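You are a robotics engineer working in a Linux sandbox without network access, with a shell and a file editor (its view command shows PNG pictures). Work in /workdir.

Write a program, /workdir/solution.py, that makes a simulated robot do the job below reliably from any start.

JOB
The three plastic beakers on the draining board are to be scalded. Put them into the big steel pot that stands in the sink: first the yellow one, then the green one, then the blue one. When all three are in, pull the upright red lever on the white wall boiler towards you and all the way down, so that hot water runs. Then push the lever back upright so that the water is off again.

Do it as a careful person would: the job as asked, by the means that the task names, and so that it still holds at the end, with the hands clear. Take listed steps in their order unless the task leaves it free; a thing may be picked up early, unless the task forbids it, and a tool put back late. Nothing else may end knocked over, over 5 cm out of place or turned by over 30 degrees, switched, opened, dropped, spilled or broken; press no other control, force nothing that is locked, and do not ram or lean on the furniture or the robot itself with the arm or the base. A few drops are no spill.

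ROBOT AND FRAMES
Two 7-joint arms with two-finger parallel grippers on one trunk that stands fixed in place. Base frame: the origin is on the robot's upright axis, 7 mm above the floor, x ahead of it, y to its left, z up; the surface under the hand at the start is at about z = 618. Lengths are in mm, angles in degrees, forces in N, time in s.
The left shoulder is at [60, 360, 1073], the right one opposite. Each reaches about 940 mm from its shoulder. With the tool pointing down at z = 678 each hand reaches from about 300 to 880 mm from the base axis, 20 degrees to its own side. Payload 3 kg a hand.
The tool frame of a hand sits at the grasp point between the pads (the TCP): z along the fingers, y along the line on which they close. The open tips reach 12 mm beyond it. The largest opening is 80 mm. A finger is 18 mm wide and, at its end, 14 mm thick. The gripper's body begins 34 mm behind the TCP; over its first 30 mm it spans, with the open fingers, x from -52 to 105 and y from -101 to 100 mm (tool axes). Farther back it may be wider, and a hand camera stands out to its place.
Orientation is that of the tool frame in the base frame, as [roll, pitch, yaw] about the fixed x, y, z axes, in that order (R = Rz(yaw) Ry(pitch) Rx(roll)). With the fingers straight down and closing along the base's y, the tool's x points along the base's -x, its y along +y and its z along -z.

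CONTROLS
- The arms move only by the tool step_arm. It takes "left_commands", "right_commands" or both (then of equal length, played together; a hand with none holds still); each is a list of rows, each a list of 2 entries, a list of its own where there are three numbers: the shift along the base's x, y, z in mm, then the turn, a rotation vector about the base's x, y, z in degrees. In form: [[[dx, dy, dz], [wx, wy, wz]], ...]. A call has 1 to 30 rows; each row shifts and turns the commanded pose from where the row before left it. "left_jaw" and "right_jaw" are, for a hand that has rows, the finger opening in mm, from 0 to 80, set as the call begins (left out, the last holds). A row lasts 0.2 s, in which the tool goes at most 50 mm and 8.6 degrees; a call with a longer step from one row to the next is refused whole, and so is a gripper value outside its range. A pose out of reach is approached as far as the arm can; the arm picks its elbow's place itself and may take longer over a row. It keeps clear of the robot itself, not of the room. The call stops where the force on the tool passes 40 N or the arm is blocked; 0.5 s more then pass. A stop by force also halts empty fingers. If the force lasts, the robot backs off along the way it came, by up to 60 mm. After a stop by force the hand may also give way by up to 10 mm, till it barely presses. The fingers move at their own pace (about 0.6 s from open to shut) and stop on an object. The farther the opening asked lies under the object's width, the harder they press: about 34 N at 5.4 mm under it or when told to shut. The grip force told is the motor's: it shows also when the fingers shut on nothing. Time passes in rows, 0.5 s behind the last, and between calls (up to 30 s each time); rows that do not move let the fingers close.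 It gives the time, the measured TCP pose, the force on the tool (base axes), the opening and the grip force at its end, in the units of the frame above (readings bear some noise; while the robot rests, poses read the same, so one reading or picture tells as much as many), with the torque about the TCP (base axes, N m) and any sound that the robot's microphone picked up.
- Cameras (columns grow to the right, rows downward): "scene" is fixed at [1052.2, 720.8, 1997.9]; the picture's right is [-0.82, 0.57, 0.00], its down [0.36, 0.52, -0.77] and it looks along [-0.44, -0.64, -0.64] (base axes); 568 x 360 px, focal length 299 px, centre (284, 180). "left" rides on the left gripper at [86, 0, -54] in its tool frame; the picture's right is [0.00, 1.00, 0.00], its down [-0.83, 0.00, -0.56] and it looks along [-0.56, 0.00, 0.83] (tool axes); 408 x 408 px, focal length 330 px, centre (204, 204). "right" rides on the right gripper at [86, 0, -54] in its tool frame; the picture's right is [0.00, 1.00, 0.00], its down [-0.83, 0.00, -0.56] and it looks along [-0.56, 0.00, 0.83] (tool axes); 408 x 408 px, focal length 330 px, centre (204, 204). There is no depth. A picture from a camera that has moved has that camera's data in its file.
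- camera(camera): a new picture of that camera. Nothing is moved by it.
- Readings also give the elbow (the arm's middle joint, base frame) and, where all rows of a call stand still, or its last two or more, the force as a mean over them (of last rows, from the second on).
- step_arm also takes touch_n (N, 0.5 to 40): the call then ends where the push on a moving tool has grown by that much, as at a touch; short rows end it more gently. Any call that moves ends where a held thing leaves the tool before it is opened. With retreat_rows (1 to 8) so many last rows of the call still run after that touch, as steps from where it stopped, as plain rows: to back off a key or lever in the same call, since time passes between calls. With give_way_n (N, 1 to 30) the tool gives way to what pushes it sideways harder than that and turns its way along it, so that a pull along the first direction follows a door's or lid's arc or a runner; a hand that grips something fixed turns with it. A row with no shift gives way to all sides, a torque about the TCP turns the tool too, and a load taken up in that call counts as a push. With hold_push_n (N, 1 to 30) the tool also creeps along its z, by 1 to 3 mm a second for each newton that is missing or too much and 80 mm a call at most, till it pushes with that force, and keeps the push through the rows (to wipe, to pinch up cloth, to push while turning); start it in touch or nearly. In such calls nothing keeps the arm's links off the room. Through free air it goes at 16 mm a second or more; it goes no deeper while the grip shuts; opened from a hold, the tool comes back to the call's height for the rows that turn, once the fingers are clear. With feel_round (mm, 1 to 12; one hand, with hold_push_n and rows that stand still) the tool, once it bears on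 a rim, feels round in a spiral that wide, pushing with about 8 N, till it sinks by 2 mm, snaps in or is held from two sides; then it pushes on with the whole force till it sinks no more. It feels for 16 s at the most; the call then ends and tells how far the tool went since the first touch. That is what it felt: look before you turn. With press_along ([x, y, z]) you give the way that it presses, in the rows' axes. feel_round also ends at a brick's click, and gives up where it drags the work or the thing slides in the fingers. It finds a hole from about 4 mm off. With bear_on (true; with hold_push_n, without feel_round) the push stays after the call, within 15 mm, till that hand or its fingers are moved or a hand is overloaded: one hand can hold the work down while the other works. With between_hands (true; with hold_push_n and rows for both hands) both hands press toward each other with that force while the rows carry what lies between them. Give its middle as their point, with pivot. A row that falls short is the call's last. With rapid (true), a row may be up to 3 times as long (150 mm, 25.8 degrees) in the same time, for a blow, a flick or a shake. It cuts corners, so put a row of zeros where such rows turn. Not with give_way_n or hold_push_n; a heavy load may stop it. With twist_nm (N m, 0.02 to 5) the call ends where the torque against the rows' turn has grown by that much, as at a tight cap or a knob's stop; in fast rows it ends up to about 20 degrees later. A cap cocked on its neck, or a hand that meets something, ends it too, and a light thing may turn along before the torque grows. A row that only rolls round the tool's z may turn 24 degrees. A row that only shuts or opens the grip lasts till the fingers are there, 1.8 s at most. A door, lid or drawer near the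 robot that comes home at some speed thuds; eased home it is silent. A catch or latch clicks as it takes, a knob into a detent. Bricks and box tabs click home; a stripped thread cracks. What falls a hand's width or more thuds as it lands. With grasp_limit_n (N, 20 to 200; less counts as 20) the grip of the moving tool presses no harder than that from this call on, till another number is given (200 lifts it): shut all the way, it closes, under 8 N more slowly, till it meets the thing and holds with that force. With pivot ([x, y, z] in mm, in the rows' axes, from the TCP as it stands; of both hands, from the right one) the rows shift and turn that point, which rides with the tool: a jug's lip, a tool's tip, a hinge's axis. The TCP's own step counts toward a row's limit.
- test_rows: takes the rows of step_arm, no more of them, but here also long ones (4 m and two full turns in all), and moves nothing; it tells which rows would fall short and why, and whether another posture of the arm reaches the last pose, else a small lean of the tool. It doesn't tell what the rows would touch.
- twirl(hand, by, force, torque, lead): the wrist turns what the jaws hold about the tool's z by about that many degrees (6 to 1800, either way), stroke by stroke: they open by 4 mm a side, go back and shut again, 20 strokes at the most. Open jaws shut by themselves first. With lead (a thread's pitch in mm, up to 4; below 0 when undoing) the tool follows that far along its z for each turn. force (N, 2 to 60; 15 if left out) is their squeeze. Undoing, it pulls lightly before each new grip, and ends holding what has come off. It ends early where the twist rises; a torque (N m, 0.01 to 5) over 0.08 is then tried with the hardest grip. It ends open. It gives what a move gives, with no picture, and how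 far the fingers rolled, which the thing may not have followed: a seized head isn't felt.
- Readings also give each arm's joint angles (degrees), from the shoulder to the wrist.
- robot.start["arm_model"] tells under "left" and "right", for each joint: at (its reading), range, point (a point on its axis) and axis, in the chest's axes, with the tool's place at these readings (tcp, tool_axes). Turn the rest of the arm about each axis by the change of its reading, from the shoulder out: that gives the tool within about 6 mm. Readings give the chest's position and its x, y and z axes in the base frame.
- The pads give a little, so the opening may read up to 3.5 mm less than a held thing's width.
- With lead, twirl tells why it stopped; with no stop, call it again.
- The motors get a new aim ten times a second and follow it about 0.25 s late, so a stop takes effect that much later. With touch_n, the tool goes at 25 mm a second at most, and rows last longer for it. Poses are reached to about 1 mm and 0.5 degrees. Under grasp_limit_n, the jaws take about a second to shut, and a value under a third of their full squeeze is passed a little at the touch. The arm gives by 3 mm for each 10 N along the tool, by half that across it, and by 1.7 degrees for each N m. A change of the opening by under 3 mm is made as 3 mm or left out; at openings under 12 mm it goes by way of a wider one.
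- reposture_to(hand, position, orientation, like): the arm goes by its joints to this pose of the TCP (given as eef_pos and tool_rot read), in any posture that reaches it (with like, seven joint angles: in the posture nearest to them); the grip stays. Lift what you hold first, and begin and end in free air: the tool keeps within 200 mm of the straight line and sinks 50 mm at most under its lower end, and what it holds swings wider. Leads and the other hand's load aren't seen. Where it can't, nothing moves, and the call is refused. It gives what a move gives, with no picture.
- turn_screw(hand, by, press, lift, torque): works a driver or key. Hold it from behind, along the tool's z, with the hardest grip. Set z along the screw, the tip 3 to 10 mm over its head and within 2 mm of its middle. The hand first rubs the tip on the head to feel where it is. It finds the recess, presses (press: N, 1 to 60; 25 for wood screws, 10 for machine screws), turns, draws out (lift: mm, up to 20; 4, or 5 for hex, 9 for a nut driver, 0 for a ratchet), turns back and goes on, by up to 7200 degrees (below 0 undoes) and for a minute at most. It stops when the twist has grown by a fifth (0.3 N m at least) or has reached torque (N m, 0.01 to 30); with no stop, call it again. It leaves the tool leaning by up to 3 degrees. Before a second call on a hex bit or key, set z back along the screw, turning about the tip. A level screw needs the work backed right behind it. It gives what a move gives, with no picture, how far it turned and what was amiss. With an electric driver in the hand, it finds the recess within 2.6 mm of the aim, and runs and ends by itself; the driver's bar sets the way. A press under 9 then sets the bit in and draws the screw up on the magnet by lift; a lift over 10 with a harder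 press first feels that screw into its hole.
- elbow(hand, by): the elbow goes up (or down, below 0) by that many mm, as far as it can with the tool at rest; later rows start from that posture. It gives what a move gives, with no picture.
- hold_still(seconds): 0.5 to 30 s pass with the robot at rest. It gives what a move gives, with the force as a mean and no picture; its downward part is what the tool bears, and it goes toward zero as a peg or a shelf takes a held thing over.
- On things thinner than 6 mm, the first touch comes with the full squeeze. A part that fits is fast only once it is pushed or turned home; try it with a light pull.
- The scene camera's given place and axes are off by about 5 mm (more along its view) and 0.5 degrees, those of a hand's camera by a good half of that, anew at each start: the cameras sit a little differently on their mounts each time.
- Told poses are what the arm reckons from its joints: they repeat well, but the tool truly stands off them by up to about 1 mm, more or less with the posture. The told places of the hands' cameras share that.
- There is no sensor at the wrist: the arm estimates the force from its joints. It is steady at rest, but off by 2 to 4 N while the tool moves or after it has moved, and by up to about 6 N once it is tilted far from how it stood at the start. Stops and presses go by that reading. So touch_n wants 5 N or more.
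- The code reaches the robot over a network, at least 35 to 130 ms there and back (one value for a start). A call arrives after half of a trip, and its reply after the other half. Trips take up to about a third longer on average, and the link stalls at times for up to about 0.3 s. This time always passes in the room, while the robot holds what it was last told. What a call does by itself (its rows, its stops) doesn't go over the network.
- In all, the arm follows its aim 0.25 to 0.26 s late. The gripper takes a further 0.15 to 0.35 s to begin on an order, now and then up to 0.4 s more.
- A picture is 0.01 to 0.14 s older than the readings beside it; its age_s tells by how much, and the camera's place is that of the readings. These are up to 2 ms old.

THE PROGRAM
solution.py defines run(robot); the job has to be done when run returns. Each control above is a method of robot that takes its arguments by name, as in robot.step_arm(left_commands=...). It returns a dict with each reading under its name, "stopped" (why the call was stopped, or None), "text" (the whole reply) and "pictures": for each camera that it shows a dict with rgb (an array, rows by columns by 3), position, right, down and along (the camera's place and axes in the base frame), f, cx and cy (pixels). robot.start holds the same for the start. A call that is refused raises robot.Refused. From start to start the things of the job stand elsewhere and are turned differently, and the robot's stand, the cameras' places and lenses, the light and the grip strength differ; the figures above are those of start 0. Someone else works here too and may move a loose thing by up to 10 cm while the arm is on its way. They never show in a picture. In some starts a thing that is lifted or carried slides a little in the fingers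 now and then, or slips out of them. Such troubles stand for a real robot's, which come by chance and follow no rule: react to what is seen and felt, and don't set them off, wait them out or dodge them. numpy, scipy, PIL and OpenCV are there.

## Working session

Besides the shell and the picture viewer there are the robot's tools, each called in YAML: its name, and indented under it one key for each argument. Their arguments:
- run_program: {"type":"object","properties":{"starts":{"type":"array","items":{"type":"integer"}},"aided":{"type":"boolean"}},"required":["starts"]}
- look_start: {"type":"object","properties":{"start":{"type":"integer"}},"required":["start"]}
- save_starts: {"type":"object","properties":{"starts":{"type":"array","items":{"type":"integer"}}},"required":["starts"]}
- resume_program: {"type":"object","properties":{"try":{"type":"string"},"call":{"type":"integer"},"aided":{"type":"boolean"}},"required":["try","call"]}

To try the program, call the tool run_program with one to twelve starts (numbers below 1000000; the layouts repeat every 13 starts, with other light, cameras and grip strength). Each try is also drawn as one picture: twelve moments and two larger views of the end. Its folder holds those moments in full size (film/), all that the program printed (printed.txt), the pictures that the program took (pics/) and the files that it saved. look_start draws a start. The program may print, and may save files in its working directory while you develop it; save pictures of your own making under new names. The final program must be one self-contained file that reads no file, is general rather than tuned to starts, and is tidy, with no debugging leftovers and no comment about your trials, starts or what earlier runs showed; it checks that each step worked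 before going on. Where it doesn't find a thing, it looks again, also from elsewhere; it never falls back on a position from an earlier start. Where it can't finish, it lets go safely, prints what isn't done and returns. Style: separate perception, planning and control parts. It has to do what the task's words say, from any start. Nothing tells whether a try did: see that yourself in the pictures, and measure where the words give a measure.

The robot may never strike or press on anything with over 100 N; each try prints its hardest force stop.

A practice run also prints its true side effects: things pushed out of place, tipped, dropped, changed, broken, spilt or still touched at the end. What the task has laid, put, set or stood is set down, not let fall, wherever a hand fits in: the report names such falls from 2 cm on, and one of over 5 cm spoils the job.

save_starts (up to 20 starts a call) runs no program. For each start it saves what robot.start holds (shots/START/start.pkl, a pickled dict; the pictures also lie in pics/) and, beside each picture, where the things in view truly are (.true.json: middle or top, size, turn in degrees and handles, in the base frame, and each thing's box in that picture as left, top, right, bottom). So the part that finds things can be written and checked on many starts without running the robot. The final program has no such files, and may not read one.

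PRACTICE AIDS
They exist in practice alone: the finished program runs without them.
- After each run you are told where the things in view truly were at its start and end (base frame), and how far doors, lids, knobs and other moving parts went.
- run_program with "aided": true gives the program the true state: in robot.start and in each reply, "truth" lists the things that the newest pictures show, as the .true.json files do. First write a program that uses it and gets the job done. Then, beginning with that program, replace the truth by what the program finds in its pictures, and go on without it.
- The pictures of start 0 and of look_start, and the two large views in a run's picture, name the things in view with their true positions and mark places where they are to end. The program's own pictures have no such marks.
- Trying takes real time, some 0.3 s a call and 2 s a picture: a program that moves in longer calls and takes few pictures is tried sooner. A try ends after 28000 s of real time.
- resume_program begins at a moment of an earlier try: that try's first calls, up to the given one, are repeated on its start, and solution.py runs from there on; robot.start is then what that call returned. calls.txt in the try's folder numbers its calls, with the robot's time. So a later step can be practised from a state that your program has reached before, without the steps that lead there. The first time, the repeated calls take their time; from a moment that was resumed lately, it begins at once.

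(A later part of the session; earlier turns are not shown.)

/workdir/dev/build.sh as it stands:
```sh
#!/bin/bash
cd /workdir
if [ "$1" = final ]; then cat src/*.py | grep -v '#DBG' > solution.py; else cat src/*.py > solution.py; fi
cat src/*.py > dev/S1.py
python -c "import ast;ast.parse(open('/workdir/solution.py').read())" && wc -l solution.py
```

run_program:
  starts: [541426,58872,936398,235203,723074,449270,926490,475413,317201,996599,825067,481694]

```text
start 541426: the program ran to its end; ended at 420 s after 206 calls; force stops 0; side effects: none; picture: runs/045_start541426/film.png
truly, at the start (base frame, mm): beaker middle [665.0, -106.0, 938.0], turned 6.0 degrees; stock pot top [885.0, -287.0, 627.0], turned 6.0 degrees; beaker middle [631.0, 16.0, 938.0], turned 6.0 degrees; beaker middle [579.0, 433.0, 938.0], turned -177.0 degrees; boiler tap middle [857.0, -209.0, 1480.0], turned to 0.0 degrees (shut 0.0, open 60.0); wiper paper roll middle [856.0, 372.0, 990.0], turned 6.0 degrees; torn paper towel middle [660.0, 235.0, 895.0], its own corners [[572.0, 68.0, 896.0], [781.0, 88.0, 890.0], [747.0, 399.0, 916.0], [539.0, 382.0, 890.0]], 100% lying open
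truly, at the end (base frame, mm): beaker middle [928.0, -286.0, 678.0], turned -32.0 degrees; stock pot top [885.0, -287.0, 627.0], turned 6.0 degrees; beaker middle [874.0, -223.0, 675.0], turned -20.0 degrees; beaker middle [852.0, -323.0, 678.0], turned 118.0 degrees; boiler tap middle [857.0, -209.0, 1480.0], turned to 0.0 degrees (shut 0.0, open 60.0)
truly, parts that move: boiler tap turns from 0 (shut) to 60 (open) degrees: 0 at the start, 0 to 60 on the way, 0 at the end; pot sink mixer spout turns from -80 (shut) to 80 (open) degrees: -18 at the start, -18 to -18 on the way, -18 at the end; pot sink cold tap turns from 0 (shut) to 120 (open) degrees: 0 at the start, 0 to 0 on the way, 0 at the end; carton flap turns from 0 (shut) to 170 (open) degrees: 4 at the start, 4 to 4 on the way, 4 at the end; carton flap turns from 0 (shut) to 170 (open) degrees: 4 at the start, 4 to 4 on the way, 4 at the end; carton flap turns from 0 (shut) to 170 (open) degrees: 12 at the start, 12 to 12 on the way, 12 at the end; boiler power key slides from 0 (shut) to 2 (open) mm: -0 at the start, -0 to -0 on the way, -0 at the end; boiler stop valve turns from 0 (shut) to 90 (open) degrees: 90 at the start, 90 to 90 on the way, 90 at the end

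start 58872: the program ran to its end; ended at 408 s after 190 calls; force stops 0; side effects: none; picture: runs/045_start58872/film.png
truly, at the start (base frame, mm): beaker middle [563.0, 111.0, 936.0], turned 5.0 degrees; stock pot top [778.0, -75.0, 625.0], turned 5.0 degrees; beaker middle [533.0, 234.0, 936.0], turned 5.0 degrees; beaker middle [561.0, 673.0, 936.0], turned -112.0 degrees; boiler tap middle [752.0, 4.0, 1478.0], turned to 0.0 degrees (shut 0.0, open 60.0); torn paper towel middle [567.0, 453.0, 893.0], its own corners [[475.0, 288.0, 894.0], [684.0, 303.0, 887.0], [658.0, 615.0, 914.0], [450.0, 603.0, 888.0]], 100% lying open; paper scrap middle [623.0, 244.0, 898.0], its own corners [[693.0, 229.0, 901.0], [681.0, 273.0, 905.0], [557.0, 248.0, 897.0], [582.0, 223.0, 886.0]], 48% lying open; wiper paper roll middle [767.0, 585.0, 988.0], turned 5.0 degrees
truly, at the end (base frame, mm): beaker middle [831.0, -93.0, 677.0], turned -17.0 degrees; beaker middle [780.0, -22.0, 674.0], turned -45.0 degrees; beaker middle [743.0, -113.0, 676.0], turned 159.0 degrees; boiler tap middle [752.0, 4.0, 1478.0], turned to 0.0 degrees (shut 0.0, open 60.0)
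truly, parts that move: boiler tap turns from 0 (shut) to 60 (open) degrees: 0 at the start, 0 to 60 on the way, 0 at the end; pot sink hot tap turns from 0 (shut) to 120 (open) degrees: 0 at the start, 0 to 0 on the way, 0 at the end; pot sink cold tap turns from 0 (shut) to 120 (open) degrees: 0 at the start, 0 to 0 on the way, 0 at the end; carton flap turns from 0 (shut) to 170 (open) degrees: 4 at the start, 4 to 4 on the way, 4 at the end; carton flap turns from 0 (shut) to 170 (open) degrees: 12 at the start, 12 to 12 on the way, 12 at the end; carton flap turns from 0 (shut) to 170 (open) degrees: 4 at the start, 4 to 28 on the way, 4 at the end; carton flap turns from 0 (shut) to 170 (open) degrees: 16 at the start, 16 to 16 on the way, 16 at the end; carton flap turns from 0 (shut) to 170 (open) degrees: 6 at the start, 6 to 6 on the way, 6 at the end

start 936398: the program ran to its end; ended at 383 s after 187 calls; force stops 2, the hardest at 53 N; side effects: none; picture: runs/045_start936398/film.png
truly, at the start (base frame, mm): beaker middle [563.0, 111.0, 935.0], turned 5.0 degrees; stock pot top [778.0, -75.0, 625.0], turned 5.0 degrees; beaker middle [533.0, 234.0, 936.0], turned 5.0 degrees; beaker middle [561.0, 673.0, 935.0], turned -112.0 degrees; boiler tap middle [752.0, 4.0, 1477.0], turned to 0.0 degrees (shut 0.0, open 60.0); torn paper towel middle [567.0, 453.0, 892.0], its own corners [[475.0, 288.0, 893.0], [684.0, 303.0, 887.0], [658.0, 615.0, 914.0], [450.0, 603.0, 888.0]], 100% lying open; paper scrap middle [623.0, 244.0, 898.0], its own corners [[693.0, 229.0, 900.0], [681.0, 273.0, 904.0], [557.0, 248.0, 896.0], [582.0, 223.0, 886.0]], 48% lying open; wiper paper roll middle [767.0, 585.0, 988.0], turned 5.0 degrees
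truly, at the end (base frame, mm): beaker middle [831.0, -88.0, 676.0], turned -26.0 degrees; stock pot top [778.0, -75.0, 625.0], turned 5.0 degrees; beaker middle [781.0, -16.0, 673.0], turned -17.0 degrees; beaker middle [749.0, -113.0, 676.0], turned 156.0 degrees; boiler tap middle [752.0, 4.0, 1477.0], turned to 0.1 degrees (shut 0.0, open 60.0)
truly, parts that move: boiler tap turns from 0 (shut) to 60 (open) degrees: 0 at the start, 0 to 60 on the way, 0.1 at the end; pot sink mixer spout turns from -80 (shut) to 80 (open) degrees: -18 at the start, -18 to -18 on the way, -18 at the end; pot sink cold tap turns from 0 (shut) to 120 (open) degrees: 0 at the start, 0 to 0 on the way, 0 at the end; boiler power key slides from 0 (shut) to 2 (open) mm: -0 at the start, -0 to -0 on the way, -0 at the end; boiler stop valve turns from 0 (shut) to 90 (open) degrees: 90 at the start, 90 to 90 on the way, 90 at the end; pot sink hot tap turns from 0 (shut) to 120 (open) degrees: 0 at the start, 0 to 0 on the way, 0 at the end

start 235203: the program ran to its end; ended at 337 s after 175 calls; force stops 0; side effects: none; picture: runs/045_start235203/film.png
truly, at the start (base frame, mm): beaker middle [595.0, -170.0, 938.0], turned -1.0 degrees; stock pot top [791.0, -377.0, 627.0], turned -1.0 degrees; beaker middle [578.0, -45.0, 938.0], turned -1.0 degrees; beaker middle [649.0, 396.0, 938.0], turned 16.0 degrees; boiler tap middle [773.0, -296.0, 1479.0], turned to 0.0 degrees (shut 0.0, open 60.0); pot sink mixer spout middle [964.0, -326.0, 1262.0], turned to -18.0 degrees (shut -80.0, open 80.0); wiper paper roll middle [846.0, 281.0, 990.0], turned -1.0 degrees
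truly, at the end (base frame, mm): beaker middle [825.0, -410.0, 679.0], turned -62.0 degrees; beaker middle [804.0, -323.0, 675.0], turned -43.0 degrees; beaker middle [738.0, -400.0, 678.0], turned -41.0 degrees; boiler tap middle [773.0, -296.0, 1479.0], turned to 0.0 degrees (shut 0.0, open 60.0)
truly, parts that move: boiler tap turns from 0 (shut) to 60 (open) degrees: 0 at the start, 0 to 60 on the way, 0 at the end; pot sink mixer spout turns from -80 (shut) to 80 (open) degrees: -18 at the start, -18 to -18 on the way, -18 at the end; pot sink hot tap turns from 0 (shut) to 120 (open) degrees: 0 at the start, 0 to 0 on the way, 0 at the end; pot sink cold tap turns from 0 (shut) to 120 (open) degrees: 0 at the start, 0 to 0 on the way, 0 at the end; carton flap turns from 0 (shut) to 170 (open) degrees: 4 at the start, 4 to 16 on the way, 16 at the end; carton flap turns from 0 (shut) to 170 (open) degrees: 16 at the start, 16 to 16 on the way, 16 at the end; carton flap turns from 0 (shut) to 170 (open) degrees: 6 at the start, 6 to 6 on the way, 6 at the end; carton flap turns from 0 (shut) to 170 (open) degrees: 10 at the start, 10 to 10 on the way, 10 at the end

start 723074: the program ran to its end; ended at 348 s after 167 calls; force stops 0; side effects: none; picture: runs/045_start723074/film.png
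truly, at the start (base frame, mm): beaker middle [608.0, 324.0, 940.0], turned 49.0 degrees; stock pot top [893.0, 340.0, 629.0], turned 49.0 degrees; beaker middle [501.0, 391.0, 940.0], turned 49.0 degrees; beaker middle [231.0, 739.0, 940.0], turned -134.0 degrees; boiler tap middle [819.0, 378.0, 1481.0], turned to 0.0 degrees (shut 0.0, open 60.0); boiler power key middle [920.0, 398.0, 1451.0], slid to -0.0 (shut 0.0, open 2.0); paper scrap middle [559.0, 460.0, 902.0], its own corners [[620.0, 499.0, 904.0], [580.0, 523.0, 908.0], [509.0, 418.0, 901.0], [544.0, 417.0, 890.0]], 48% lying open; pot sink mixer spout middle [965.0, 505.0, 1264.0], turned to -18.0 degrees (shut -80.0, open 80.0)
truly, at the end (base frame, mm): beaker middle [902.0, 356.0, 679.0], turned 137.0 degrees; beaker middle [876.0, 270.0, 679.0], turned 81.0 degrees; beaker middle [812.0, 348.0, 677.0], turned -13.0 degrees; boiler tap middle [819.0, 378.0, 1481.0], turned to 0.0 degrees (shut 0.0, open 60.0); torn paper towel middle [373.0, 572.0, 897.0], its own corners [[422.0, 389.0, 897.0], [562.0, 545.0, 891.0], [326.0, 752.0, 918.0], [185.0, 598.0, 892.0]], 100% lying open; paper scrap middle [572.0, 468.0, 898.0], its own corners [[633.0, 462.0, 890.0], [596.0, 528.0, 895.0], [512.0, 434.0, 908.0], [546.0, 430.0, 890.0]], 38% lying open
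truly, parts that move: boiler tap turns from 0 (shut) to 60 (open) degrees: 0 at the start, 0 to 60 on the way, 0 at the end; boiler power key slides from 0 (shut) to 2 (open) mm: -0 at the start, -0 to -0 on the way, -0 at the end; pot sink mixer spout turns from -80 (shut) to 80 (open) degrees: -18 at the start, -18 to -18 on the way, -18 at the end; pot sink hot tap turns from 0 (shut) to 120 (open) degrees: 0 at the start, 0 to 0 on the way, 0 at the end; carton flap turns from 0 (shut) to 170 (open) degrees: 4 at the start, 4 to 4 on the way, 4 at the end; pot sink cold tap turns from 0 (shut) to 120 (open) degrees: 0 at the start, 0 to 0 on the way, 0 at the end; carton flap turns from 0 (shut) to 170 (open) degrees: 12 at the start, 12 to 12 on the way, 12 at the end; carton flap turns from 0 (shut) to 170 (open) degrees: 16 at the start, 16 to 16 on the way, 16 at the end

start 449270: the program ran to its end; ended at 388 s after 189 calls; force stops 0; side effects: none; picture: runs/045_start449270/film.png
truly, at the start (base frame, mm): beaker middle [569.0, 88.0, 937.0], turned -4.0 degrees; stock pot top [752.0, -130.0, 626.0], turned -4.0 degrees; beaker middle [558.0, 214.0, 937.0], turned -4.0 degrees; beaker middle [662.0, 651.0, 937.0], turned 20.0 degrees; boiler tap middle [739.0, -48.0, 1479.0], turned to 0.0 degrees (shut 0.0, open 60.0); torn paper towel middle [626.0, 424.0, 894.0], its own corners [[509.0, 276.0, 895.0], [718.0, 258.0, 889.0], [742.0, 570.0, 915.0], [534.0, 591.0, 889.0]], 100% lying open; paper scrap middle [649.0, 209.0, 900.0], its own corners [[716.0, 183.0, 902.0], [711.0, 229.0, 906.0], [585.0, 224.0, 898.0], [605.0, 195.0, 887.0]], 48% lying open; wiper paper roll middle [845.0, 523.0, 990.0], turned -4.0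 degrees; pot sink mixer spout middle [928.0, -89.0, 1262.0], turned to -18.0 degrees (shut -80.0, open 80.0); pot sink cold tap middle [952.0, -197.0, 1128.0], turned to 0.0 degrees (shut 0.0, open 120.0)
truly, at the end (base frame, mm): beaker middle [693.0, -135.0, 676.0], turned 36.0 degrees; stock pot top [752.0, -130.0, 626.0], turned -4.0 degrees; beaker middle [769.0, -174.0, 678.0], turned -58.0 degrees; beaker middle [790.0, -84.0, 675.0], turned -73.0 degrees; boiler tap middle [739.0, -48.0, 1479.0], turned to 0.0 degrees (shut 0.0, open 60.0)
truly, parts that move: boiler tap turns from 0 (shut) to 60 (open) degrees: 0 at the start, 0 to 60 on the way, 0 at the end; pot sink mixer spout turns from -80 (shut) to 80 (open) degrees: -18 at the start, -18 to -18 on the way, -18 at the end; pot sink cold tap turns from 0 (shut) to 120 (open) degrees: 0 at the start, 0 to 0 on the way, 0 at the end; boiler power key slides from 0 (shut) to 2 (open) mm: -0 at the start, -0 to -0 on the way, -0 at the end; boiler stop valve turns from 0 (shut) to 90 (open) degrees: 90 at the start, 90 to 90 on the way, 90 at the end; pot sink hot tap turns from 0 (shut) to 120 (open) degrees: 0 at the start, 0 to 0 on the way, 0 at the end

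start 926490: the program ran to its end; ended at 375 s after 189 calls; force stops 0; side effects: none; picture: runs/045_start926490/film.png
truly, at the start (base frame, mm): beaker middle [571.0, 71.0, 939.0], turned 0.0 degrees; stock pot top [770.0, -132.0, 628.0], turned 0.0 degrees; beaker middle [550.0, 196.0, 939.0], turned 0.0 degrees; beaker middle [645.0, 621.0, 939.0], turned -2.0 degrees; boiler tap middle [751.0, -52.0, 1480.0], turned to 0.0 degrees (shut 0.0, open 60.0); torn paper towel middle [602.0, 411.0, 896.0], its own corners [[497.0, 254.0, 896.0], [707.0, 252.0, 890.0], [706.0, 565.0, 917.0], [498.0, 570.0, 891.0]], 100% lying open; wiper paper roll middle [812.0, 526.0, 991.0], turned 0.0 degrees; paper scrap middle [641.0, 198.0, 901.0], its own corners [[710.0, 178.0, 903.0], [702.0, 223.0, 907.0], [576.0, 208.0, 900.0], [599.0, 181.0, 889.0]], 48% lying open
truly, at the end (base frame, mm): beaker middle [801.0, -168.0, 680.0], turned -60.0 degrees; beaker middle [791.0, -77.0, 676.0], turned -43.0 degrees; beaker middle [714.0, -151.0, 678.0], turned -91.0 degrees; boiler tap middle [751.0, -52.0, 1480.0], turned to 0.0 degrees (shut 0.0, open 60.0)
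truly, parts that move: boiler tap turns from 0 (shut) to 60 (open) degrees: 0 at the start, 0 to 60 on the way, 0 at the end; pot sink mixer spout turns from -80 (shut) to 80 (open) degrees: -18 at the start, -18 to -18 on the way, -18 at the end; pot sink hot tap turns from 0 (shut) to 120 (open) degrees: 0 at the start, 0 to 0 on the way, 0 at the end; pot sink cold tap turns from 0 (shut) to 120 (open) degrees: 0 at the start, 0 to 0 on the way, 0 at the end; boiler power key slides from 0 (shut) to 2 (open) mm: -0 at the start, -0 to -0 on the way, -0 at the end; boiler stop valve turns from 0 (shut) to 90 (open) degrees: 90 at the start, 90 to 90 on the way, 90 at the end

start 475413: the program ran to its end; ended at 347 s after 175 calls; force stops 0; side effects: none; picture: runs/045_start475413/film.png
truly, at the start (base frame, mm): beaker middle [646.0, -219.0, 947.0], turned -4.0 degrees; stock pot top [830.0, -437.0, 636.0], turned -4.0 degrees; beaker middle [635.0, -93.0, 947.0], turned -4.0 degrees; beaker middle [739.0, 344.0, 947.0], turned 20.0 degrees; boiler tap middle [816.0, -355.0, 1488.0], turned to 0.0 degrees (shut 0.0, open 60.0); pot sink mixer spout middle [1005.0, -396.0, 1271.0], turned to -18.0 degrees (shut -80.0, open 80.0)
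truly, at the end (base frame, mm): beaker middle [892.0, -406.0, 685.0], turned -41.0 degrees; stock pot top [830.0, -437.0, 636.0], turned -4.0 degrees; beaker middle [836.0, -473.0, 687.0], turned -31.0 degrees; beaker middle [804.0, -379.0, 684.0], turned -23.0 degrees; boiler tap middle [816.0, -355.0, 1488.0], turned to 0.0 degrees (shut 0.0, open 60.0)
truly, parts that move: boiler tap turns from 0 (shut) to 60 (open) degrees: 0 at the start, 0 to 60 on the way, 0 at the end; pot sink mixer spout turns from -80 (shut) to 80 (open) degrees: -18 at the start, -18 to -18 on the way, -18 at the end; pot sink hot tap turns from 0 (shut) to 120 (open) degrees: 0 at the start, 0 to 0 on the way, 0 at the end; pot sink cold tap turns from 0 (shut) to 120 (open) degrees: 0 at the start, 0 to 0 on the way, 0 at the end; carton flap turns from 0 (shut) to 170 (open) degrees: 4 at the start, 4 to 6 on the way, 6 at the end; carton flap turns from 0 (shut) to 170 (open) degrees: 6 at the start, 6 to 6 on the way, 6 at the end; carton flap turns from 0 (shut) to 170 (open) degrees: 10 at the start, 10 to 10 on the way, 10 at the end; boiler power key slides from 0 (shut) to 2 (open) mm: -0 at the start, -0 to -0 on the way, -0 at the end

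start 317201: the program ran to its end; ended at 361 s after 178 calls; force stops 0; side effects: none; picture: runs/045_start317201/film.png
truly, at the start (base frame, mm): beaker middle [596.0, -5.0, 952.0], turned 4.0 degrees; stock pot top [809.0, -195.0, 641.0], turned 4.0 degrees; beaker middle [568.0, 118.0, 952.0], turned 4.0 degrees; beaker middle [623.0, 555.0, 952.0], turned -179.0 degrees; boiler tap middle [784.0, -116.0, 1493.0], turned to 0.0 degrees (shut 0.0, open 60.0); boiler power key middle [869.0, -173.0, 1463.0], slid to -0.0 (shut 0.0, open 2.0); wiper paper roll middle [807.0, 465.0, 1004.0], turned 4.0 degrees; torn paper towel middle [605.0, 336.0, 909.0], its own corners [[510.0, 173.0, 909.0], [720.0, 185.0, 903.0], [699.0, 497.0, 930.0], [491.0, 488.0, 904.0]], 100% lying open
truly, at the end (base frame, mm): beaker middle [827.0, -238.0, 693.0], turned -86.0 degrees; beaker middle [849.0, -153.0, 690.0], turned -34.0 degrees; beaker middle [759.0, -155.0, 689.0], turned 120.0 degrees; boiler tap middle [784.0, -116.0, 1493.0], turned to 0.0 degrees (shut 0.0, open 60.0)
truly, parts that move: boiler tap turns from 0 (shut) to 60 (open) degrees: 0 at the start, 0 to 60 on the way, 0 at the end; boiler power key slides from 0 (shut) to 2 (open) mm: -0 at the start, -0 to -0 on the way, -0 at the end; pot sink mixer spout turns from -80 (shut) to 80 (open) degrees: -18 at the start, -18 to -18 on the way, -18 at the end; pot sink hot tap turns from 0 (shut) to 120 (open) degrees: 0 at the start, 0 to 0 on the way, 0 at the end; pot sink cold tap turns from 0 (shut) to 120 (open) degrees: 0 at the start, 0 to 0 on the way, 0 at the end; carton flap turns from 0 (shut) to 170 (open) degrees: 4 at the start, 4 to 4 on the way, 4 at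 the end; carton flap turns from 0 (shut) to 170 (open) degrees: 4 at the start, 4 to 4 on the way, 4 at the end; carton flap turns from 0 (shut) to 170 (open) degrees: 12 at the start, 12 to 12 on the way, 12 at the end

start 996599: the program ran to its end; ended at 386 s after 185 calls; force stops 0; side effects: none; picture: runs/045_start996599/film.png
truly, at the start (base frame, mm): beaker middle [571.0, 71.0, 946.0], turned 0.0 degrees; stock pot top [770.0, -132.0, 636.0], turned 0.0 degrees; beaker middle [550.0, 196.0, 946.0], turned 0.0 degrees; beaker middle [645.0, 621.0, 946.0], turned -2.0 degrees; boiler tap middle [751.0, -52.0, 1488.0], turned to 0.0 degrees (shut 0.0, open 60.0); torn paper towel middle [602.0, 411.0, 903.0], its own corners [[497.0, 254.0, 904.0], [707.0, 252.0, 898.0], [706.0, 565.0, 924.0], [498.0, 570.0, 898.0]], 100% lying open; wiper paper roll middle [812.0, 526.0, 999.0], turned 0.0 degrees; paper scrap middle [641.0, 198.0, 909.0], its own corners [[710.0, 178.0, 911.0], [702.0, 223.0, 915.0], [576.0, 208.0, 907.0], [599.0, 181.0, 896.0]], 48% lying open
truly, at the end (base frame, mm): beaker middle [737.0, -177.0, 687.0], turned 47.0 degrees; beaker middle [822.0, -110.0, 685.0], turned -77.0 degrees; boiler tap middle [751.0, -52.0, 1488.0], turned to 0.0 degrees (shut 0.0, open 60.0)
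truly, parts that move: boiler tap turns from 0 (shut) to 60 (open) degrees: 0 at the start, 0 to 60 on the way, 0 at the end; pot sink mixer spout turns from -80 (shut) to 80 (open) degrees: -18 at the start, -18 to -18 on the way, -18 at the end; pot sink hot tap turns from 0 (shut) to 120 (open) degrees: 0 at the start, 0 to 0 on the way, 0 at the end; pot sink cold tap turns from 0 (shut) to 120 (open) degrees: 0 at the start, 0 to 0 on the way, 0 at the end; carton flap turns from 0 (shut) to 170 (open) degrees: 4 at the start, 4 to 4 on the way, 4 at the end; carton flap turns from 0 (shut) to 170 (open) degrees: 4 at the start, 4 to 4 on the way, 4 at the end; carton flap turns from 0 (shut) to 170 (open) degrees: 12 at the start, 12 to 12 on the way, 12 at the end; carton flap turns from 0 (shut) to 170 (open) degrees: 16 at the start, 16 to 16 on the way, 16 at the end

start 825067: the program ran to its end; ended at 361 s after 183 calls; force stops 0; side effects: none; picture: runs/045_start825067/film.png
truly, at the start (base frame, mm): beaker middle [611.0, -118.0, 943.0], turned -3.0 degrees; stock pot top [798.0, -333.0, 632.0], turned -3.0 degrees; beaker middle [598.0, 8.0, 943.0], turned -4.0 degrees; beaker middle [673.0, 438.0, 943.0], turned 79.0 degrees; boiler tap middle [783.0, -251.0, 1484.0], turned to 0.0 degrees (shut 0.0, open 60.0); pot sink mixer spout middle [973.0, -289.0, 1267.0], turned to -18.0 degrees (shut -80.0, open 80.0); wiper paper roll middle [879.0, 322.0, 995.0], turned -3.0 degrees; torn paper towel middle [663.0, 219.0, 900.0], its own corners [[548.0, 69.0, 900.0], [757.0, 54.0, 894.0], [776.0, 367.0, 921.0], [568.0, 384.0, 895.0]], 100% lying open
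truly, at the end (base frame, mm): beaker middle [736.0, -344.0, 682.0], turned 12.0 degrees; beaker middle [818.0, -369.0, 683.0], turned -33.0 degrees; beaker middle [790.0, -272.0, 680.0], turned 2.0 degrees; boiler tap middle [783.0, -251.0, 1484.0], turned to 0.0 degrees (shut 0.0, open 60.0)
truly, parts that move: boiler tap turns from 0 (shut) to 60 (open) degrees: 0 at the start, 0 to 60 on the way, 0 at the end; pot sink mixer spout turns from -80 (shut) to 80 (open) degrees: -18 at the start, -18 to -18 on the way, -18 at the end; pot sink hot tap turns from 0 (shut) to 120 (open) degrees: 0 at the start, 0 to 0 on the way, 0 at the end; pot sink cold tap turns from 0 (shut) to 120 (open) degrees: 0 at the start, 0 to 0 on the way, 0 at the end; carton flap turns from 0 (shut) to 170 (open) degrees: 4 at the start, 4 to 28 on the way, 4 at the end; carton flap turns from 0 (shut) to 170 (open) degrees: 4 at the start, 4 to 4 on the way, 4 at the end; carton flap turns from 0 (shut) to 170 (open) degrees: 12 at the start, 12 to 12 on the way, 12 at the end; carton flap turns from 0 (shut) to 170 (open) degrees: 16 at the start, 16 to 16 on the way, 16 at the end

start 481694: the program ran to its end; ended at 356 s after 174 calls; force stops 0; side effects: none; picture: runs/045_start481694/film.png
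truly, at the start (base frame, mm): beaker middle [620.0, -210.0, 955.0], turned -3.0 degrees; stock pot top [808.0, -425.0, 644.0], turned -3.0 degrees; beaker middle [608.0, -84.0, 955.0], turned -4.0 degrees; beaker middle [712.0, 333.0, 955.0], turned 169.0 degrees; boiler tap middle [793.0, -343.0, 1497.0], turned to 0.0 degrees (shut 0.0, open 60.0); boiler power key middle [870.0, -411.0, 1467.0], slid to -0.0 (shut 0.0, open 2.0); pot sink mixer spout middle [982.0, -381.0, 1280.0], turned to -18.0 degrees (shut -80.0, open 80.0)
truly, at the end (base frame, mm): beaker middle [806.0, -470.0, 696.0], turned -98.0 degrees; stock pot top [808.0, -425.0, 644.0], turned -3.0 degrees; beaker middle [861.0, -400.0, 694.0], turned -45.0 degrees; beaker middle [778.0, -369.0, 692.0], turned 118.0 degrees; boiler tap middle [793.0, -343.0, 1497.0], turned to 0.0 degrees (shut 0.0, open 60.0)
truly, parts that move: boiler tap turns from 0 (shut) to 60 (open) degrees: 0 at the start, 0 to 60 on the way, 0 at the end; boiler power key slides from 0 (shut) to 2 (open) mm: -0 at the start, -0 to -0 on the way, -0 at the end; pot sink mixer spout turns from -80 (shut) to 80 (open) degrees: -18 at the start, -18 to -18 on the way, -18 at the end; pot sink cold tap turns from 0 (shut) to 120 (open) degrees: 0 at the start, 0 to 0 on the way, 0 at the end; carton flap turns from 0 (shut) to 170 (open) degrees: 4 at the start, 4 to 6 on the way, 6 at the end; carton flap turns from 0 (shut) to 170 (open) degrees: 6 at the start, 6 to 6 on the way, 6 at the end; carton flap turns from 0 (shut) to 170 (open) degrees: 10 at the start, 10 to 10 on the way, 10 at the end; boiler stop valve turns from 0 (shut) to 90 (open) degrees: 90 at the start, 90 to 90 on the way, 90 at the end
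```

```bash
cd /workdir && cat runs/045*/printed.txt | head; ls runs/045_start996599/pics | grep png | tail -9 | tr '\n' ' '; echo; tail -50 runs/045_start936398/calls.txt | tr '\n' ';'; python - <<'E'
import glob
from PIL import Image
fs=sorted(glob.glob('/workdir/runs/045_start996599/pics/*.png'))[-6:]
ims=[Image.open(f).convert('RGB').point(lambda v:255*(v/255)**0.7) for f in fs]
W=Image.new('RGB',(408*3,408*2))
for i,m in enumerate(ims):W.paste(m,(408*(i%3),408*(i//3)))
W.save('/tmp/m.png')
E
```

```text
136_left.png 148_right.png 158_right.png 168_right.png 170_right.png 174_right.png 177_right.png 217_right.png 219_right.png 
138 307.6 s step_arm;139 309.3 s reposture_to;140 309.4 s camera;141 311.1 s step_arm;142 311.1 s camera;143 315.8 s step_arm;144 315.8 s camera;145 318.1 s step_arm;146 319.1 s reposture_to;147 319.1 s camera;148 321.4 s step_arm;149 322.8 s step_arm;150 326.6 s step_arm;151 327.9 s step_arm;152 328.9 s step_arm;153 331.8 s step_arm;154 333.8 s step_arm;155 334.9 s step_arm;156 336.1 s step_arm;157 337.2 s step_arm;158 338.3 s step_arm;159 339.5 s step_arm;160 340.6 s step_arm;161 341.8 s step_arm;162 343.0 s step_arm;163 344.1 s step_arm;164 345.2 s step_arm;165 346.4 s step_arm;166 347.6 s step_arm;167 350.9 s step_arm;168 352.9 s step_arm;169 354.0 s step_arm;170 355.1 s step_arm;171 356.3 s step_arm;172 357.4 s step_arm;173 358.6 s step_arm;174 359.9 s step_arm;175 361.1 s step_arm;176 362.2 s step_arm;177 363.4 s step_arm;178 365.6 s step_arm;179 367.3 s step_arm;180 368.7 s step_arm;181 370.9 s step_arm;182 371.0 s camera;183 373.3 s step_arm;184 375.1 s reposture_to;185 375.1 s camera;186 379.9 s step_arm;187 382.5 s reposture_to;
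```

View /tmp/m.png

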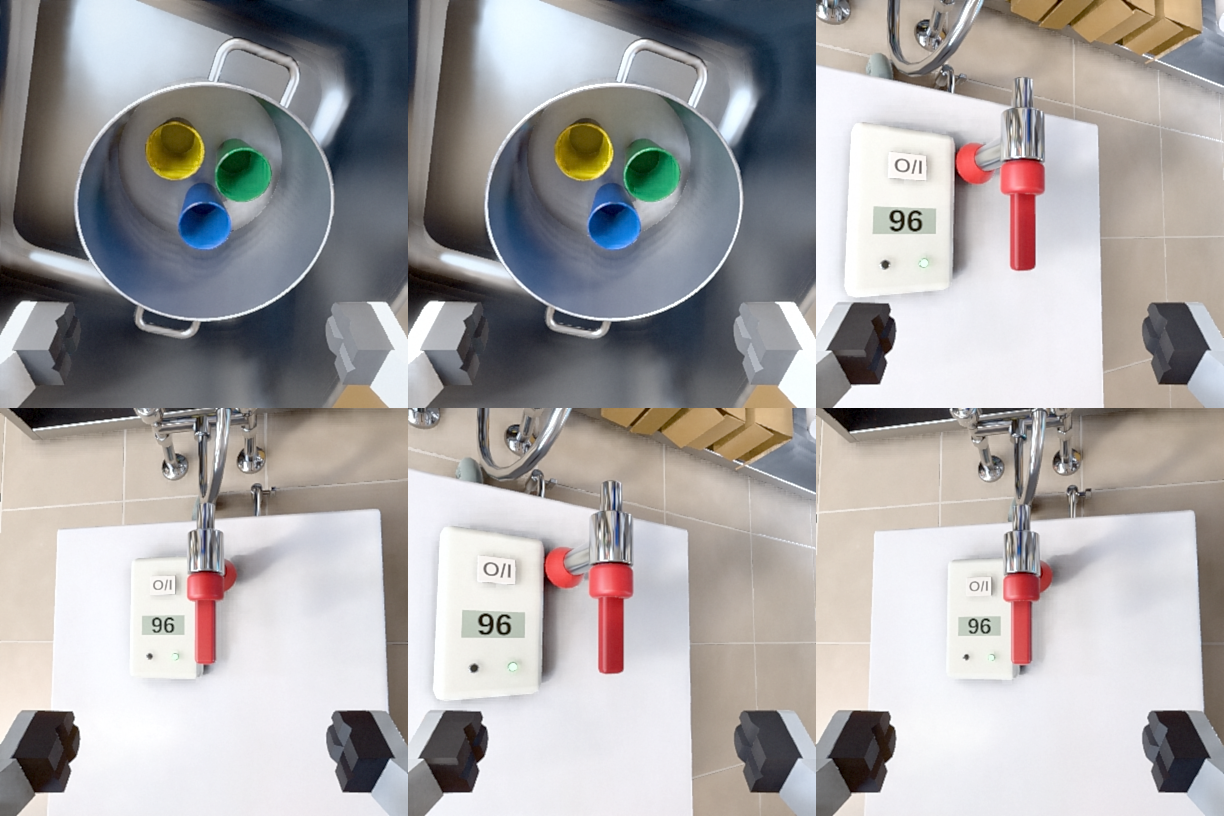

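```bash
cd /workdir && cat > solution.py <<'E'
def run(robot):
    print([l for l in robot.start["text"].split("\n") if not l.startswith("chest")])
E
```

```text
(no output)
```

resume_program:
  try: "045_start936398"
  call: 178

```text
start 936398: the program ran to its end; ended at 366 s after 0 calls; force stops 2, the hardest at 53 N; side effects: none; picture: runs/046_start936398/film.png
truly, at the start (base frame, mm): beaker middle [563.0, 111.0, 935.0], turned 5.0 degrees; stock pot top [778.0, -75.0, 625.0], turned 5.0 degrees; beaker middle [533.0, 234.0, 936.0], turned 5.0 degrees; beaker middle [561.0, 673.0, 935.0], turned -112.0 degrees; boiler tap middle [752.0, 4.0, 1477.0], turned to 0.0 degrees (shut 0.0, open 60.0); torn paper towel middle [567.0, 453.0, 892.0], its own corners [[475.0, 288.0, 893.0], [684.0, 303.0, 887.0], [658.0, 615.0, 914.0], [450.0, 603.0, 888.0]], 100% lying open; paper scrap middle [623.0, 244.0, 898.0], its own corners [[693.0, 229.0, 900.0], [681.0, 273.0, 904.0], [557.0, 248.0, 896.0], [582.0, 223.0, 886.0]], 48% lying open; wiper paper roll middle [767.0, 585.0, 988.0], turned 5.0 degrees
truly, at the end (base frame, mm): beaker middle [831.0, -88.0, 676.0], turned -26.0 degrees; stock pot top [778.0, -75.0, 625.0], turned 5.0 degrees; beaker middle [781.0, -16.0, 673.0], turned -17.0 degrees; beaker middle [749.0, -113.0, 676.0], turned 156.0 degrees; boiler tap middle [752.0, 4.0, 1477.0], turned to 0.1 degrees (shut 0.0, open 60.0); boiler power key middle [838.0, -53.0, 1447.0], slid to -0.0 (shut 0.0, open 2.0); pot sink mixer spout middle [945.0, -7.0, 1260.0], turned to -18.0 degrees (shut -80.0, open 80.0)
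truly, parts that move: boiler tap turns from 0 (shut) to 60 (open) degrees: 0 at the start, 0 to 60 on the way, 0.1 at the end; pot sink mixer spout turns from -80 (shut) to 80 (open) degrees: -18 at the start, -18 to -18 on the way, -18 at the end; pot sink cold tap turns from 0 (shut) to 120 (open) degrees: 0 at the start, 0 to 0 on the way, 0 at the end; carton flap turns from 0 (shut) to 170 (open) degrees: 4 at the start, 4 to 4 on the way, 4 at the end; carton flap turns from 0 (shut) to 170 (open) degrees: 12 at the start, 12 to 12 on the way, 12 at the end; carton flap turns from 0 (shut) to 170 (open) degrees: 4 at the start, 4 to 28 on the way, 4 at the end; carton flap turns from 0 (shut) to 170 (open) degrees: 16 at the start, 16 to 16 on the way, 16 at the end; carton flap turns from 0 (shut) to 170 (open) degrees: 6 at the start, 6 to 6 on the way, 6 at the end
['t: 365.6', 'left_eef_pos: [378.9, 475.4, 1302.2]', 'left_tool_rot: [-179.8, 0.0, -160.2]', 'left_contact_force: [-2.5, -0.8, -0.9]', 'left_mean force: [-2.4, -0.75, -0.85]', 'left_wrist_torque: [0.11, -0.46, 0.07]', 'left_gripper_width: 14.6', 'left_grip_force: 0.1', 'left_joint angles: [-24.5, -36.0, 2.8, 118.4, 1.9, 97.6, -2.2]', 'left_elbow: [-47.1, 306.9, 1377.1]', 'right_eef_pos: [754.0, 3.3, 1510.5]', 'right_tool_rot: [-179.7, 76.3, -175.4]', 'right_contact_force: [-1.6, -2.4, 0.2]', 'right_mean force: [-1.57, -2.11, 0.29]', 'right_wrist_torque: [-0.01, -0.44, 0.16]', 'right_gripper_width: 50.0', 'right_grip_force: 0.1', 'right_joint angles: [29.6, 25.4, 1.7, 50.3, -45.3, 38.5, 44.3]', 'right_elbow: [241.0, -254.1, 1323.0]', "right joints allow a turn about the tool's z of: [70.0, -250.0]", 'stops so far: 2, the hardest at 53 N']
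```

resume_program:
  try: "045_start936398"
  call: 166

```text
start 936398: the program ran to its end; ended at 348 s after 0 calls; force stops 2, the hardest at 53 N; side effects: boiler tap is still touched; picture: runs/047_start936398/film.png
truly, at the start (base frame, mm): beaker middle [563.0, 111.0, 935.0], turned 5.0 degrees; stock pot top [778.0, -75.0, 625.0], turned 5.0 degrees; beaker middle [533.0, 234.0, 936.0], turned 5.0 degrees; beaker middle [561.0, 673.0, 935.0], turned -112.0 degrees; boiler tap middle [752.0, 4.0, 1477.0], turned to 0.0 degrees (shut 0.0, open 60.0); torn paper towel middle [567.0, 453.0, 892.0], its own corners [[475.0, 288.0, 893.0], [684.0, 303.0, 887.0], [658.0, 615.0, 914.0], [450.0, 603.0, 888.0]], 100% lying open; paper scrap middle [623.0, 244.0, 898.0], its own corners [[693.0, 229.0, 900.0], [681.0, 273.0, 904.0], [557.0, 248.0, 896.0], [582.0, 223.0, 886.0]], 48% lying open; wiper paper roll middle [767.0, 585.0, 988.0], turned 5.0 degrees
truly, at the end (base frame, mm): beaker middle [831.0, -88.0, 676.0], turned -26.0 degrees; stock pot top [778.0, -75.0, 625.0], turned 5.0 degrees; beaker middle [781.0, -16.0, 673.0], turned -17.0 degrees; beaker middle [749.0, -113.0, 676.0], turned 156.0 degrees; boiler tap middle [732.0, 2.0, 1465.0], turned to 60.0 degrees (shut 0.0, open 60.0); boiler power key middle [838.0, -53.0, 1447.0], slid to -0.0 (shut 0.0, open 2.0); pot sink mixer spout middle [945.0, -7.0, 1260.0], turned to -18.0 degrees (shut -80.0, open 80.0)
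truly, parts that move: boiler tap turns from 0 (shut) to 60 (open) degrees: 0 at the start, 0 to 60 on the way, 60 at the end; pot sink mixer spout turns from -80 (shut) to 80 (open) degrees: -18 at the start, -18 to -18 on the way, -18 at the end; pot sink cold tap turns from 0 (shut) to 120 (open) degrees: 0 at the start, 0 to 0 on the way, 0 at the end; carton flap turns from 0 (shut) to 170 (open) degrees: 4 at the start, 4 to 4 on the way, 4 at the end; carton flap turns from 0 (shut) to 170 (open) degrees: 12 at the start, 12 to 12 on the way, 12 at the end; carton flap turns from 0 (shut) to 170 (open) degrees: 4 at the start, 4 to 28 on the way, 4 at the end; carton flap turns from 0 (shut) to 170 (open) degrees: 16 at the start, 16 to 16 on the way, 16 at the end; carton flap turns from 0 (shut) to 170 (open) degrees: 6 at the start, 6 to 6 on the way, 6 at the end
['t: 347.6', 'left_eef_pos: [379.3, 475.8, 1301.9]', 'left_tool_rot: [-179.8, 0.0, -160.2]', 'left_contact_force: [-2.6, -0.3, 0.1]', 'left_wrist_torque: [0.04, -0.51, 0.03]', 'left_gripper_width: 14.6', 'left_grip_force: 0.0', 'left_joint angles: [-24.5, -36.0, 2.8, 118.4, 1.9, 97.6, -2.2]', 'left_elbow: [-46.9, 307.1, 1376.9]', 'right_eef_pos: [704.3, -0.7, 1481.8]', 'right_tool_rot: [-179.9, 77.4, -175.6]', 'right_contact_force: [15.4, 4.9, 18.7]', 'right_wrist_torque: [-0.1, 0.39, 0.89]', 'right_gripper_width: 18.0', 'right_grip_force: 41.8', 'right_joint angles: [32.3, 10.3, -1.0, 75.0, -56.8, 31.8, 58.9]', 'right_elbow: [176.9, -288.0, 1368.9]', "right joints allow a turn about the tool's z of: [60.0, -270.0]", 'stops so far: 2, the hardest at 53 N']
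```

```bash
cd /workdir && awk '{printf "%s:%.1f%s ",$1,$2-p,($4=="step_arm"?"":substr($4,1,3)); p=$2}' runs/045_start936398/calls.txt | cut -c1-1700; dev/build.sh
```

```text
1:9.8 2:1.1rep 3:2.0 4:1.1rep 5:3.6 6:1.8rep 7:0.0cam 8:3.0 9:0.0cam 10:3.8 11:1.2rep 12:2.8 13:1.5rep 14:0.1cam 15:7.7 16:0.9rep 17:0.1cam 18:4.0 19:2.0rep 20:4.0 21:2.4rep 22:0.0cam 23:1.8 24:0.8 25:3.1 26:1.4 27:0.9 28:1.6 29:3.0 30:1.0rep 31:0.1cam 32:2.3 33:3.3 34:5.6 35:2.2 36:1.3 37:5.0 38:1.5 39:3.6 40:1.2rep 41:0.1cam 42:4.7 43:2.2rep 44:2.3 45:1.2rep 46:0.1cam 47:6.6 48:1.2rep 49:0.0cam 50:4.8 51:4.3 52:1.3rep 53:0.1cam 54:1.2 55:2.4 56:2.1 57:2.8 58:0.9 59:4.0 60:2.5 61:1.8 62:1.3 63:2.6 64:1.0 65:1.3 66:2.6 67:2.3 68:0.1cam 69:4.1 70:3.7 71:6.0 72:1.5rep 73:0.1cam 74:1.4 75:0.7 76:3.4 77:1.4 78:0.9 79:1.6 80:3.1 81:0.1cam 82:1.9 83:3.2 84:5.3 85:2.2 86:1.7 87:4.8 88:1.7 89:4.4 90:1.5rep 91:0.0cam 92:5.1 93:2.2rep 94:1.9 95:0.1cam 96:5.1 97:0.0cam 98:3.3 99:3.4 100:1.2rep 101:0.0cam 102:1.5 103:0.7 104:3.2 105:1.3 106:1.0 107:1.5 108:4.5 109:1.5rep 110:0.1cam 111:1.5 112:1.3rep 113:1.4 114:1.7 115:2.7 116:1.4 117:1.5 118:3.1 119:4.6 120:4.3 121:1.5rep 122:0.0cam 123:1.5 124:0.8 125:3.3 126:1.6 127:0.9 128:1.6 129:3.2 130:0.1cam 131:1.6 132:3.3 133:5.4 134:2.3 135:1.4 136:4.9 137:1.8 138:6.2 139:1.7rep 140:0.1cam 141:1.7 142:0.0cam 143:4.7 144:0.0cam 145:2.3 146:1.0rep 147:0.0cam 148:2.3 149:1.4 150:3.8 151:1.3 152:1.0 153:2.9 154:2.0 155:1.1 156:1.2 157:1.1 158:1.1 159:1.2 160:1.1 161:1.2 162:1.2 163:1.1 164:1.1 165:1.2 166:1.2 167:3.3 168:2.0 169:1.1 170:1.1 171:1.2 172:1.1 173:1.2 174:1.3 175:1.2 176:1.1 177:1.2 178:2.2 179:1.7 180:1.4 181:2.2 182:0.1cam 183:2.3 184:1.8rep 185:0.0cam 186:4.8 187:2.6rep 
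1897 solution.py
```

run_program:
  starts: [936398]

```text
start 936398: the program ran to its end; ended at 383 s after 187 calls; force stops 0; side effects: none; picture: runs/048_start936398/film.png
truly, at the start (base frame, mm): beaker middle [563.0, 111.0, 935.0], turned 5.0 degrees; stock pot top [778.0, -75.0, 625.0], turned 5.0 degrees; beaker middle [533.0, 234.0, 936.0], turned 5.0 degrees; beaker middle [561.0, 673.0, 935.0], turned -112.0 degrees; boiler tap middle [752.0, 4.0, 1477.0], turned to 0.0 degrees (shut 0.0, open 60.0); torn paper towel middle [567.0, 453.0, 892.0], its own corners [[475.0, 288.0, 893.0], [684.0, 303.0, 887.0], [658.0, 615.0, 914.0], [450.0, 603.0, 888.0]], 100% lying open; paper scrap middle [623.0, 244.0, 898.0], its own corners [[693.0, 229.0, 900.0], [681.0, 273.0, 904.0], [557.0, 248.0, 896.0], [582.0, 223.0, 886.0]], 48% lying open; wiper paper roll middle [767.0, 585.0, 988.0], turned 5.0 degrees
truly, at the end (base frame, mm): beaker middle [810.0, -118.0, 677.0], turned -62.0 degrees; beaker middle [802.0, -28.0, 673.0], turned -28.0 degrees; beaker middle [721.0, -60.0, 674.0], turned 172.0 degrees; boiler tap middle [752.0, 4.0, 1477.0], turned to 0.0 degrees (shut 0.0, open 60.0)
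truly, parts that move: boiler tap turns from 0 (shut) to 60 (open) degrees: 0 at the start, 0 to 60 on the way, 0 at the end; pot sink mixer spout turns from -80 (shut) to 80 (open) degrees: -18 at the start, -18 to -18 on the way, -18 at the end; pot sink cold tap turns from 0 (shut) to 120 (open) degrees: 0 at the start, 0 to 0 on the way, 0 at the end; boiler power key slides from 0 (shut) to 2 (open) mm: -0 at the start, -0 to -0 on the way, -0 at the end; boiler stop valve turns from 0 (shut) to 90 (open) degrees: 90 at the start, 90 to 90 on the way, 90 at the end; pot sink hot tap turns from 0 (shut) to 120 (open) degrees: 0 at the start, 0 to 0 on the way, 0 at the end
```

```bash
cd /workdir && grep -v '^$' runs/048_start936398/printed.txt | grep -v elbow | cut -c1-170
```

```text
first right [782.1 -68.5 616. ] Sink(origin=array([ 807.8, -141.1,  876.5]), heading=4.499724449759526) {'yellow': array([566. , 108. , 876.5]), 'green': array([533.9, 23
   pot [777.3 -69.  627.1]
survey [777.3 -69.  627.1] Sink(origin=array([ 803.1, -142.7,  887.6]), heading=5.288163341482084)
found yellow [560.3 113.2 937.8] True
plan 0.6 [ 33.5 -50.   -5.7  -3.5  -2.2  -2.8   1.   10.8]
   again [562.3 109.  937.8] shift [ 2.  -4.2  0. ]
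   paper 122.96 0.13
   again [561.6 109.6 937.8] shift [-0.7  0.6  0. ]
   lifted right 5.1 [ 1.5 -2.8 -1.1] [ 44.6  18.8   1.5 102.3  -3.2  47.5 -12.2]
   held fit [-1.9  3.2  3.2 -1.6 -0.8] 0.89
   hold [0.6 2.  3.8] [ 1.9 -1.5 -0.2] 5.1
   hover pot [777.2 -69.7 627.1]
   plan 0.6 [ 31.7 -50.6  -2.2  -3.2  -3.1  -3.6   1.   10.2] gap [14.3] [ 22.5  75.7  -0.2  50.  -17.7  48.4  35.8]
   stop: stopped in row 8 (right hand): the force on the tool changed by as muc [809.  -82.4 718. ] [ 0.1 -1.3  2.5] 5.1
   down [ 0.5  0.7 -2.1] [ 0.1 -1.3  2.5] 5.1 [ 23.7  76.4  -2.3  49.1 -15.1  48.6  34.9] 17.85
   pot [777.9 -69.7 626.8]
   in pot {'yellow': (array([ 35.2, -47.8,   0.3]), True)}
found green [530.3 235.4 937.8] True
plan 0.3 [ 26.2  37.9 110.4   0.7  -0.2  -5.    1.    1.2]
   again [531.4 232.5 937.8] shift [ 1.1 -2.9  0. ]
   paper -0.67 0.9
   again [535.8 233.1 937.8] shift [4.4 0.6 0. ]
   paper -1.22 0.85
   unhooked True 2.0
   again [536.3 233.6 937.8] shift [0.5 0.5 0. ]
   again [534.3 232.  937.8] shift [-2.  -1.6  0. ]
   lifted right 3.1 [ 1.2  0.3 -1.6] [ 51.   31.4   0.3  80.5   0.8  63.5 -89.1]
   held fit [-1.   3.9  2.9 -0.7  0.3] 0.8
   hold [1.3 1.7 4.2] [ 1.  -0.7  0. ] 3.1
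   hover pot [777.4 -71.  626.8]
   plan 0.3 [ 25.7  38.2 114.2   0.9  -0.3  -6.6   1.    0.8] gap [14.9] [ 23.6  70.1   0.2  60.2   1.2  43.9 -91.4]
   stop: stopped in row 8 (right hand): the force on the tool changed by as muc [773.9 -44.4 718. ] [1.1 0.6 0.5] 3.1
   down [ 0.8  0.2 -2.4] [1.1 0.6 0.5] 3.1 [ 23.9  70.7  -0.3  59.4   1.9  44.2 -91.7] 44.09
   pot [777.9 -69.7 626.5]
   in pot {'yellow': (array([ 34.9, -47.1,   0.6]), True), 'green': (array([24.8, 41.5,  0.6]), True)}
found blue [559.2 671.8 937.8] True
plan 0.2 [ -54.2   11.9 -152.8   -0.3    0.7   -0.5    1.    11.1]
   again [560.8 671.  937.8] shift [ 1.6 -0.8  0. ]
   paper 40.34 0.25
relay left Beaker(foot=array([ -0. , -24.3,  91.7]), axis=array([ 0. , -0.1, -1. ])) [-235.  331.    0.]
   again [558.1 673.6 937.8] shift [-2.7  2.6  0. ]
   lifted left 4.1 [-1.9  0.4  0.6] [-34.5  11.2  -1.9 109.7   5.2  60.9 -19.1]
   held fit [-0.9  2.   2.5 -1.1 -0.4] 0.73
   hold [1.  1.6 2.5] [ 0.9 -1.1  0.1] 4.1
   stop: stopped in row 8 (left hand): the force on the tool changed by as much [560.7 188.3 977.3] [-2.8  0.5 -1.1] 4.1
   down [-0.3  0.3 -1.8] [-2.8  0.5 -1.1] 4.1 [ -4.7   5.3  22.5 126.6   3.8  51.3 -24.8] 239.13
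   again [541.1 164.2 937.8] shift [ 2.5 -1.   0. ]
   lifted right 3.1 [ 1.8 -0.1 -0.1] [  40.9   40.4    4.    63.1    2.7   87.4 -176.5]
   held fit [-0.3  1.8  0.8 -0.2 -0.4] 0.61
   hold [0.7 0.  1.7] [ 0.3 -0.2 -0. ] 3.1
   hover pot [778.  -71.  626.5]
   plan 0.2 [ -54.3   10.2 -151.5   -0.8    0.7   -0.     1.     5.6] gap [13.8] [  21.1   72.7    0.1   51.6    2.9   68.  -188.6]
   stop: stopped in row 8 (right hand): the force on the tool changed by as muc [739.2 -87.9 716.4] [ 1.3 -2.2  3.5] 3.1
   down [ 0.1  0.1 -2.2] [ 1.3 -2.2  3.5] 3.1 [  22.    73.1   -1.5   51.2    4.5   68.1 -188.9] 70.09
   pot [778.2 -69.9 626.2]
   in pot {'yellow': (array([ 34.6, -46.8,   0.9]), True), 'green': (array([25.2, 42.5,  0.9]), True), 'blue': (array([-56.5,  10.8,   0.9]), True)}
   pot [778.  -69.5 626. ]
   in pot {'yellow': (array([ 34.8, -47. ,   1.1]), True), 'green': (array([25.4, 41.6,  1.1]), True), 'blue': (array([-56.2,  10.6,   1.1]), True)}
   no view left [ 751.7    0.1 1485.6]
lever Lever(pivot=array([ 754.4,    3.7, 1454. ]), heading=5.288163341482084, angle=0.23775141832171945, grip=56.0)
   lever 54.0 49.83 [ 6.8 -2.8  8.6] 18.0 []
   lever 70.0 61.23 [11.4 -6.5 16.6] 18.0 []
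   lever 6.0 10.19 [-15.    2.8  -0.9] 18.0 []
   lever -6.0 1.07 [-22.9   6.1  -2.3] 18.0 []
   no view left [ 754.4    3.7 1484. ]
lever Lever(pivot=array([ 753.8,    3.9, 1454.1]), heading=5.288163341482084, angle=0.4253042004310834, grip=56.0)
```

```bash
cd /workdir && cat > solution.py <<'E'
def run(robot):
    print([l for l in robot.start["text"].split("\n") if not l.startswith("chest") and "elbow" not in l])
E
```

```text
(no output)
```

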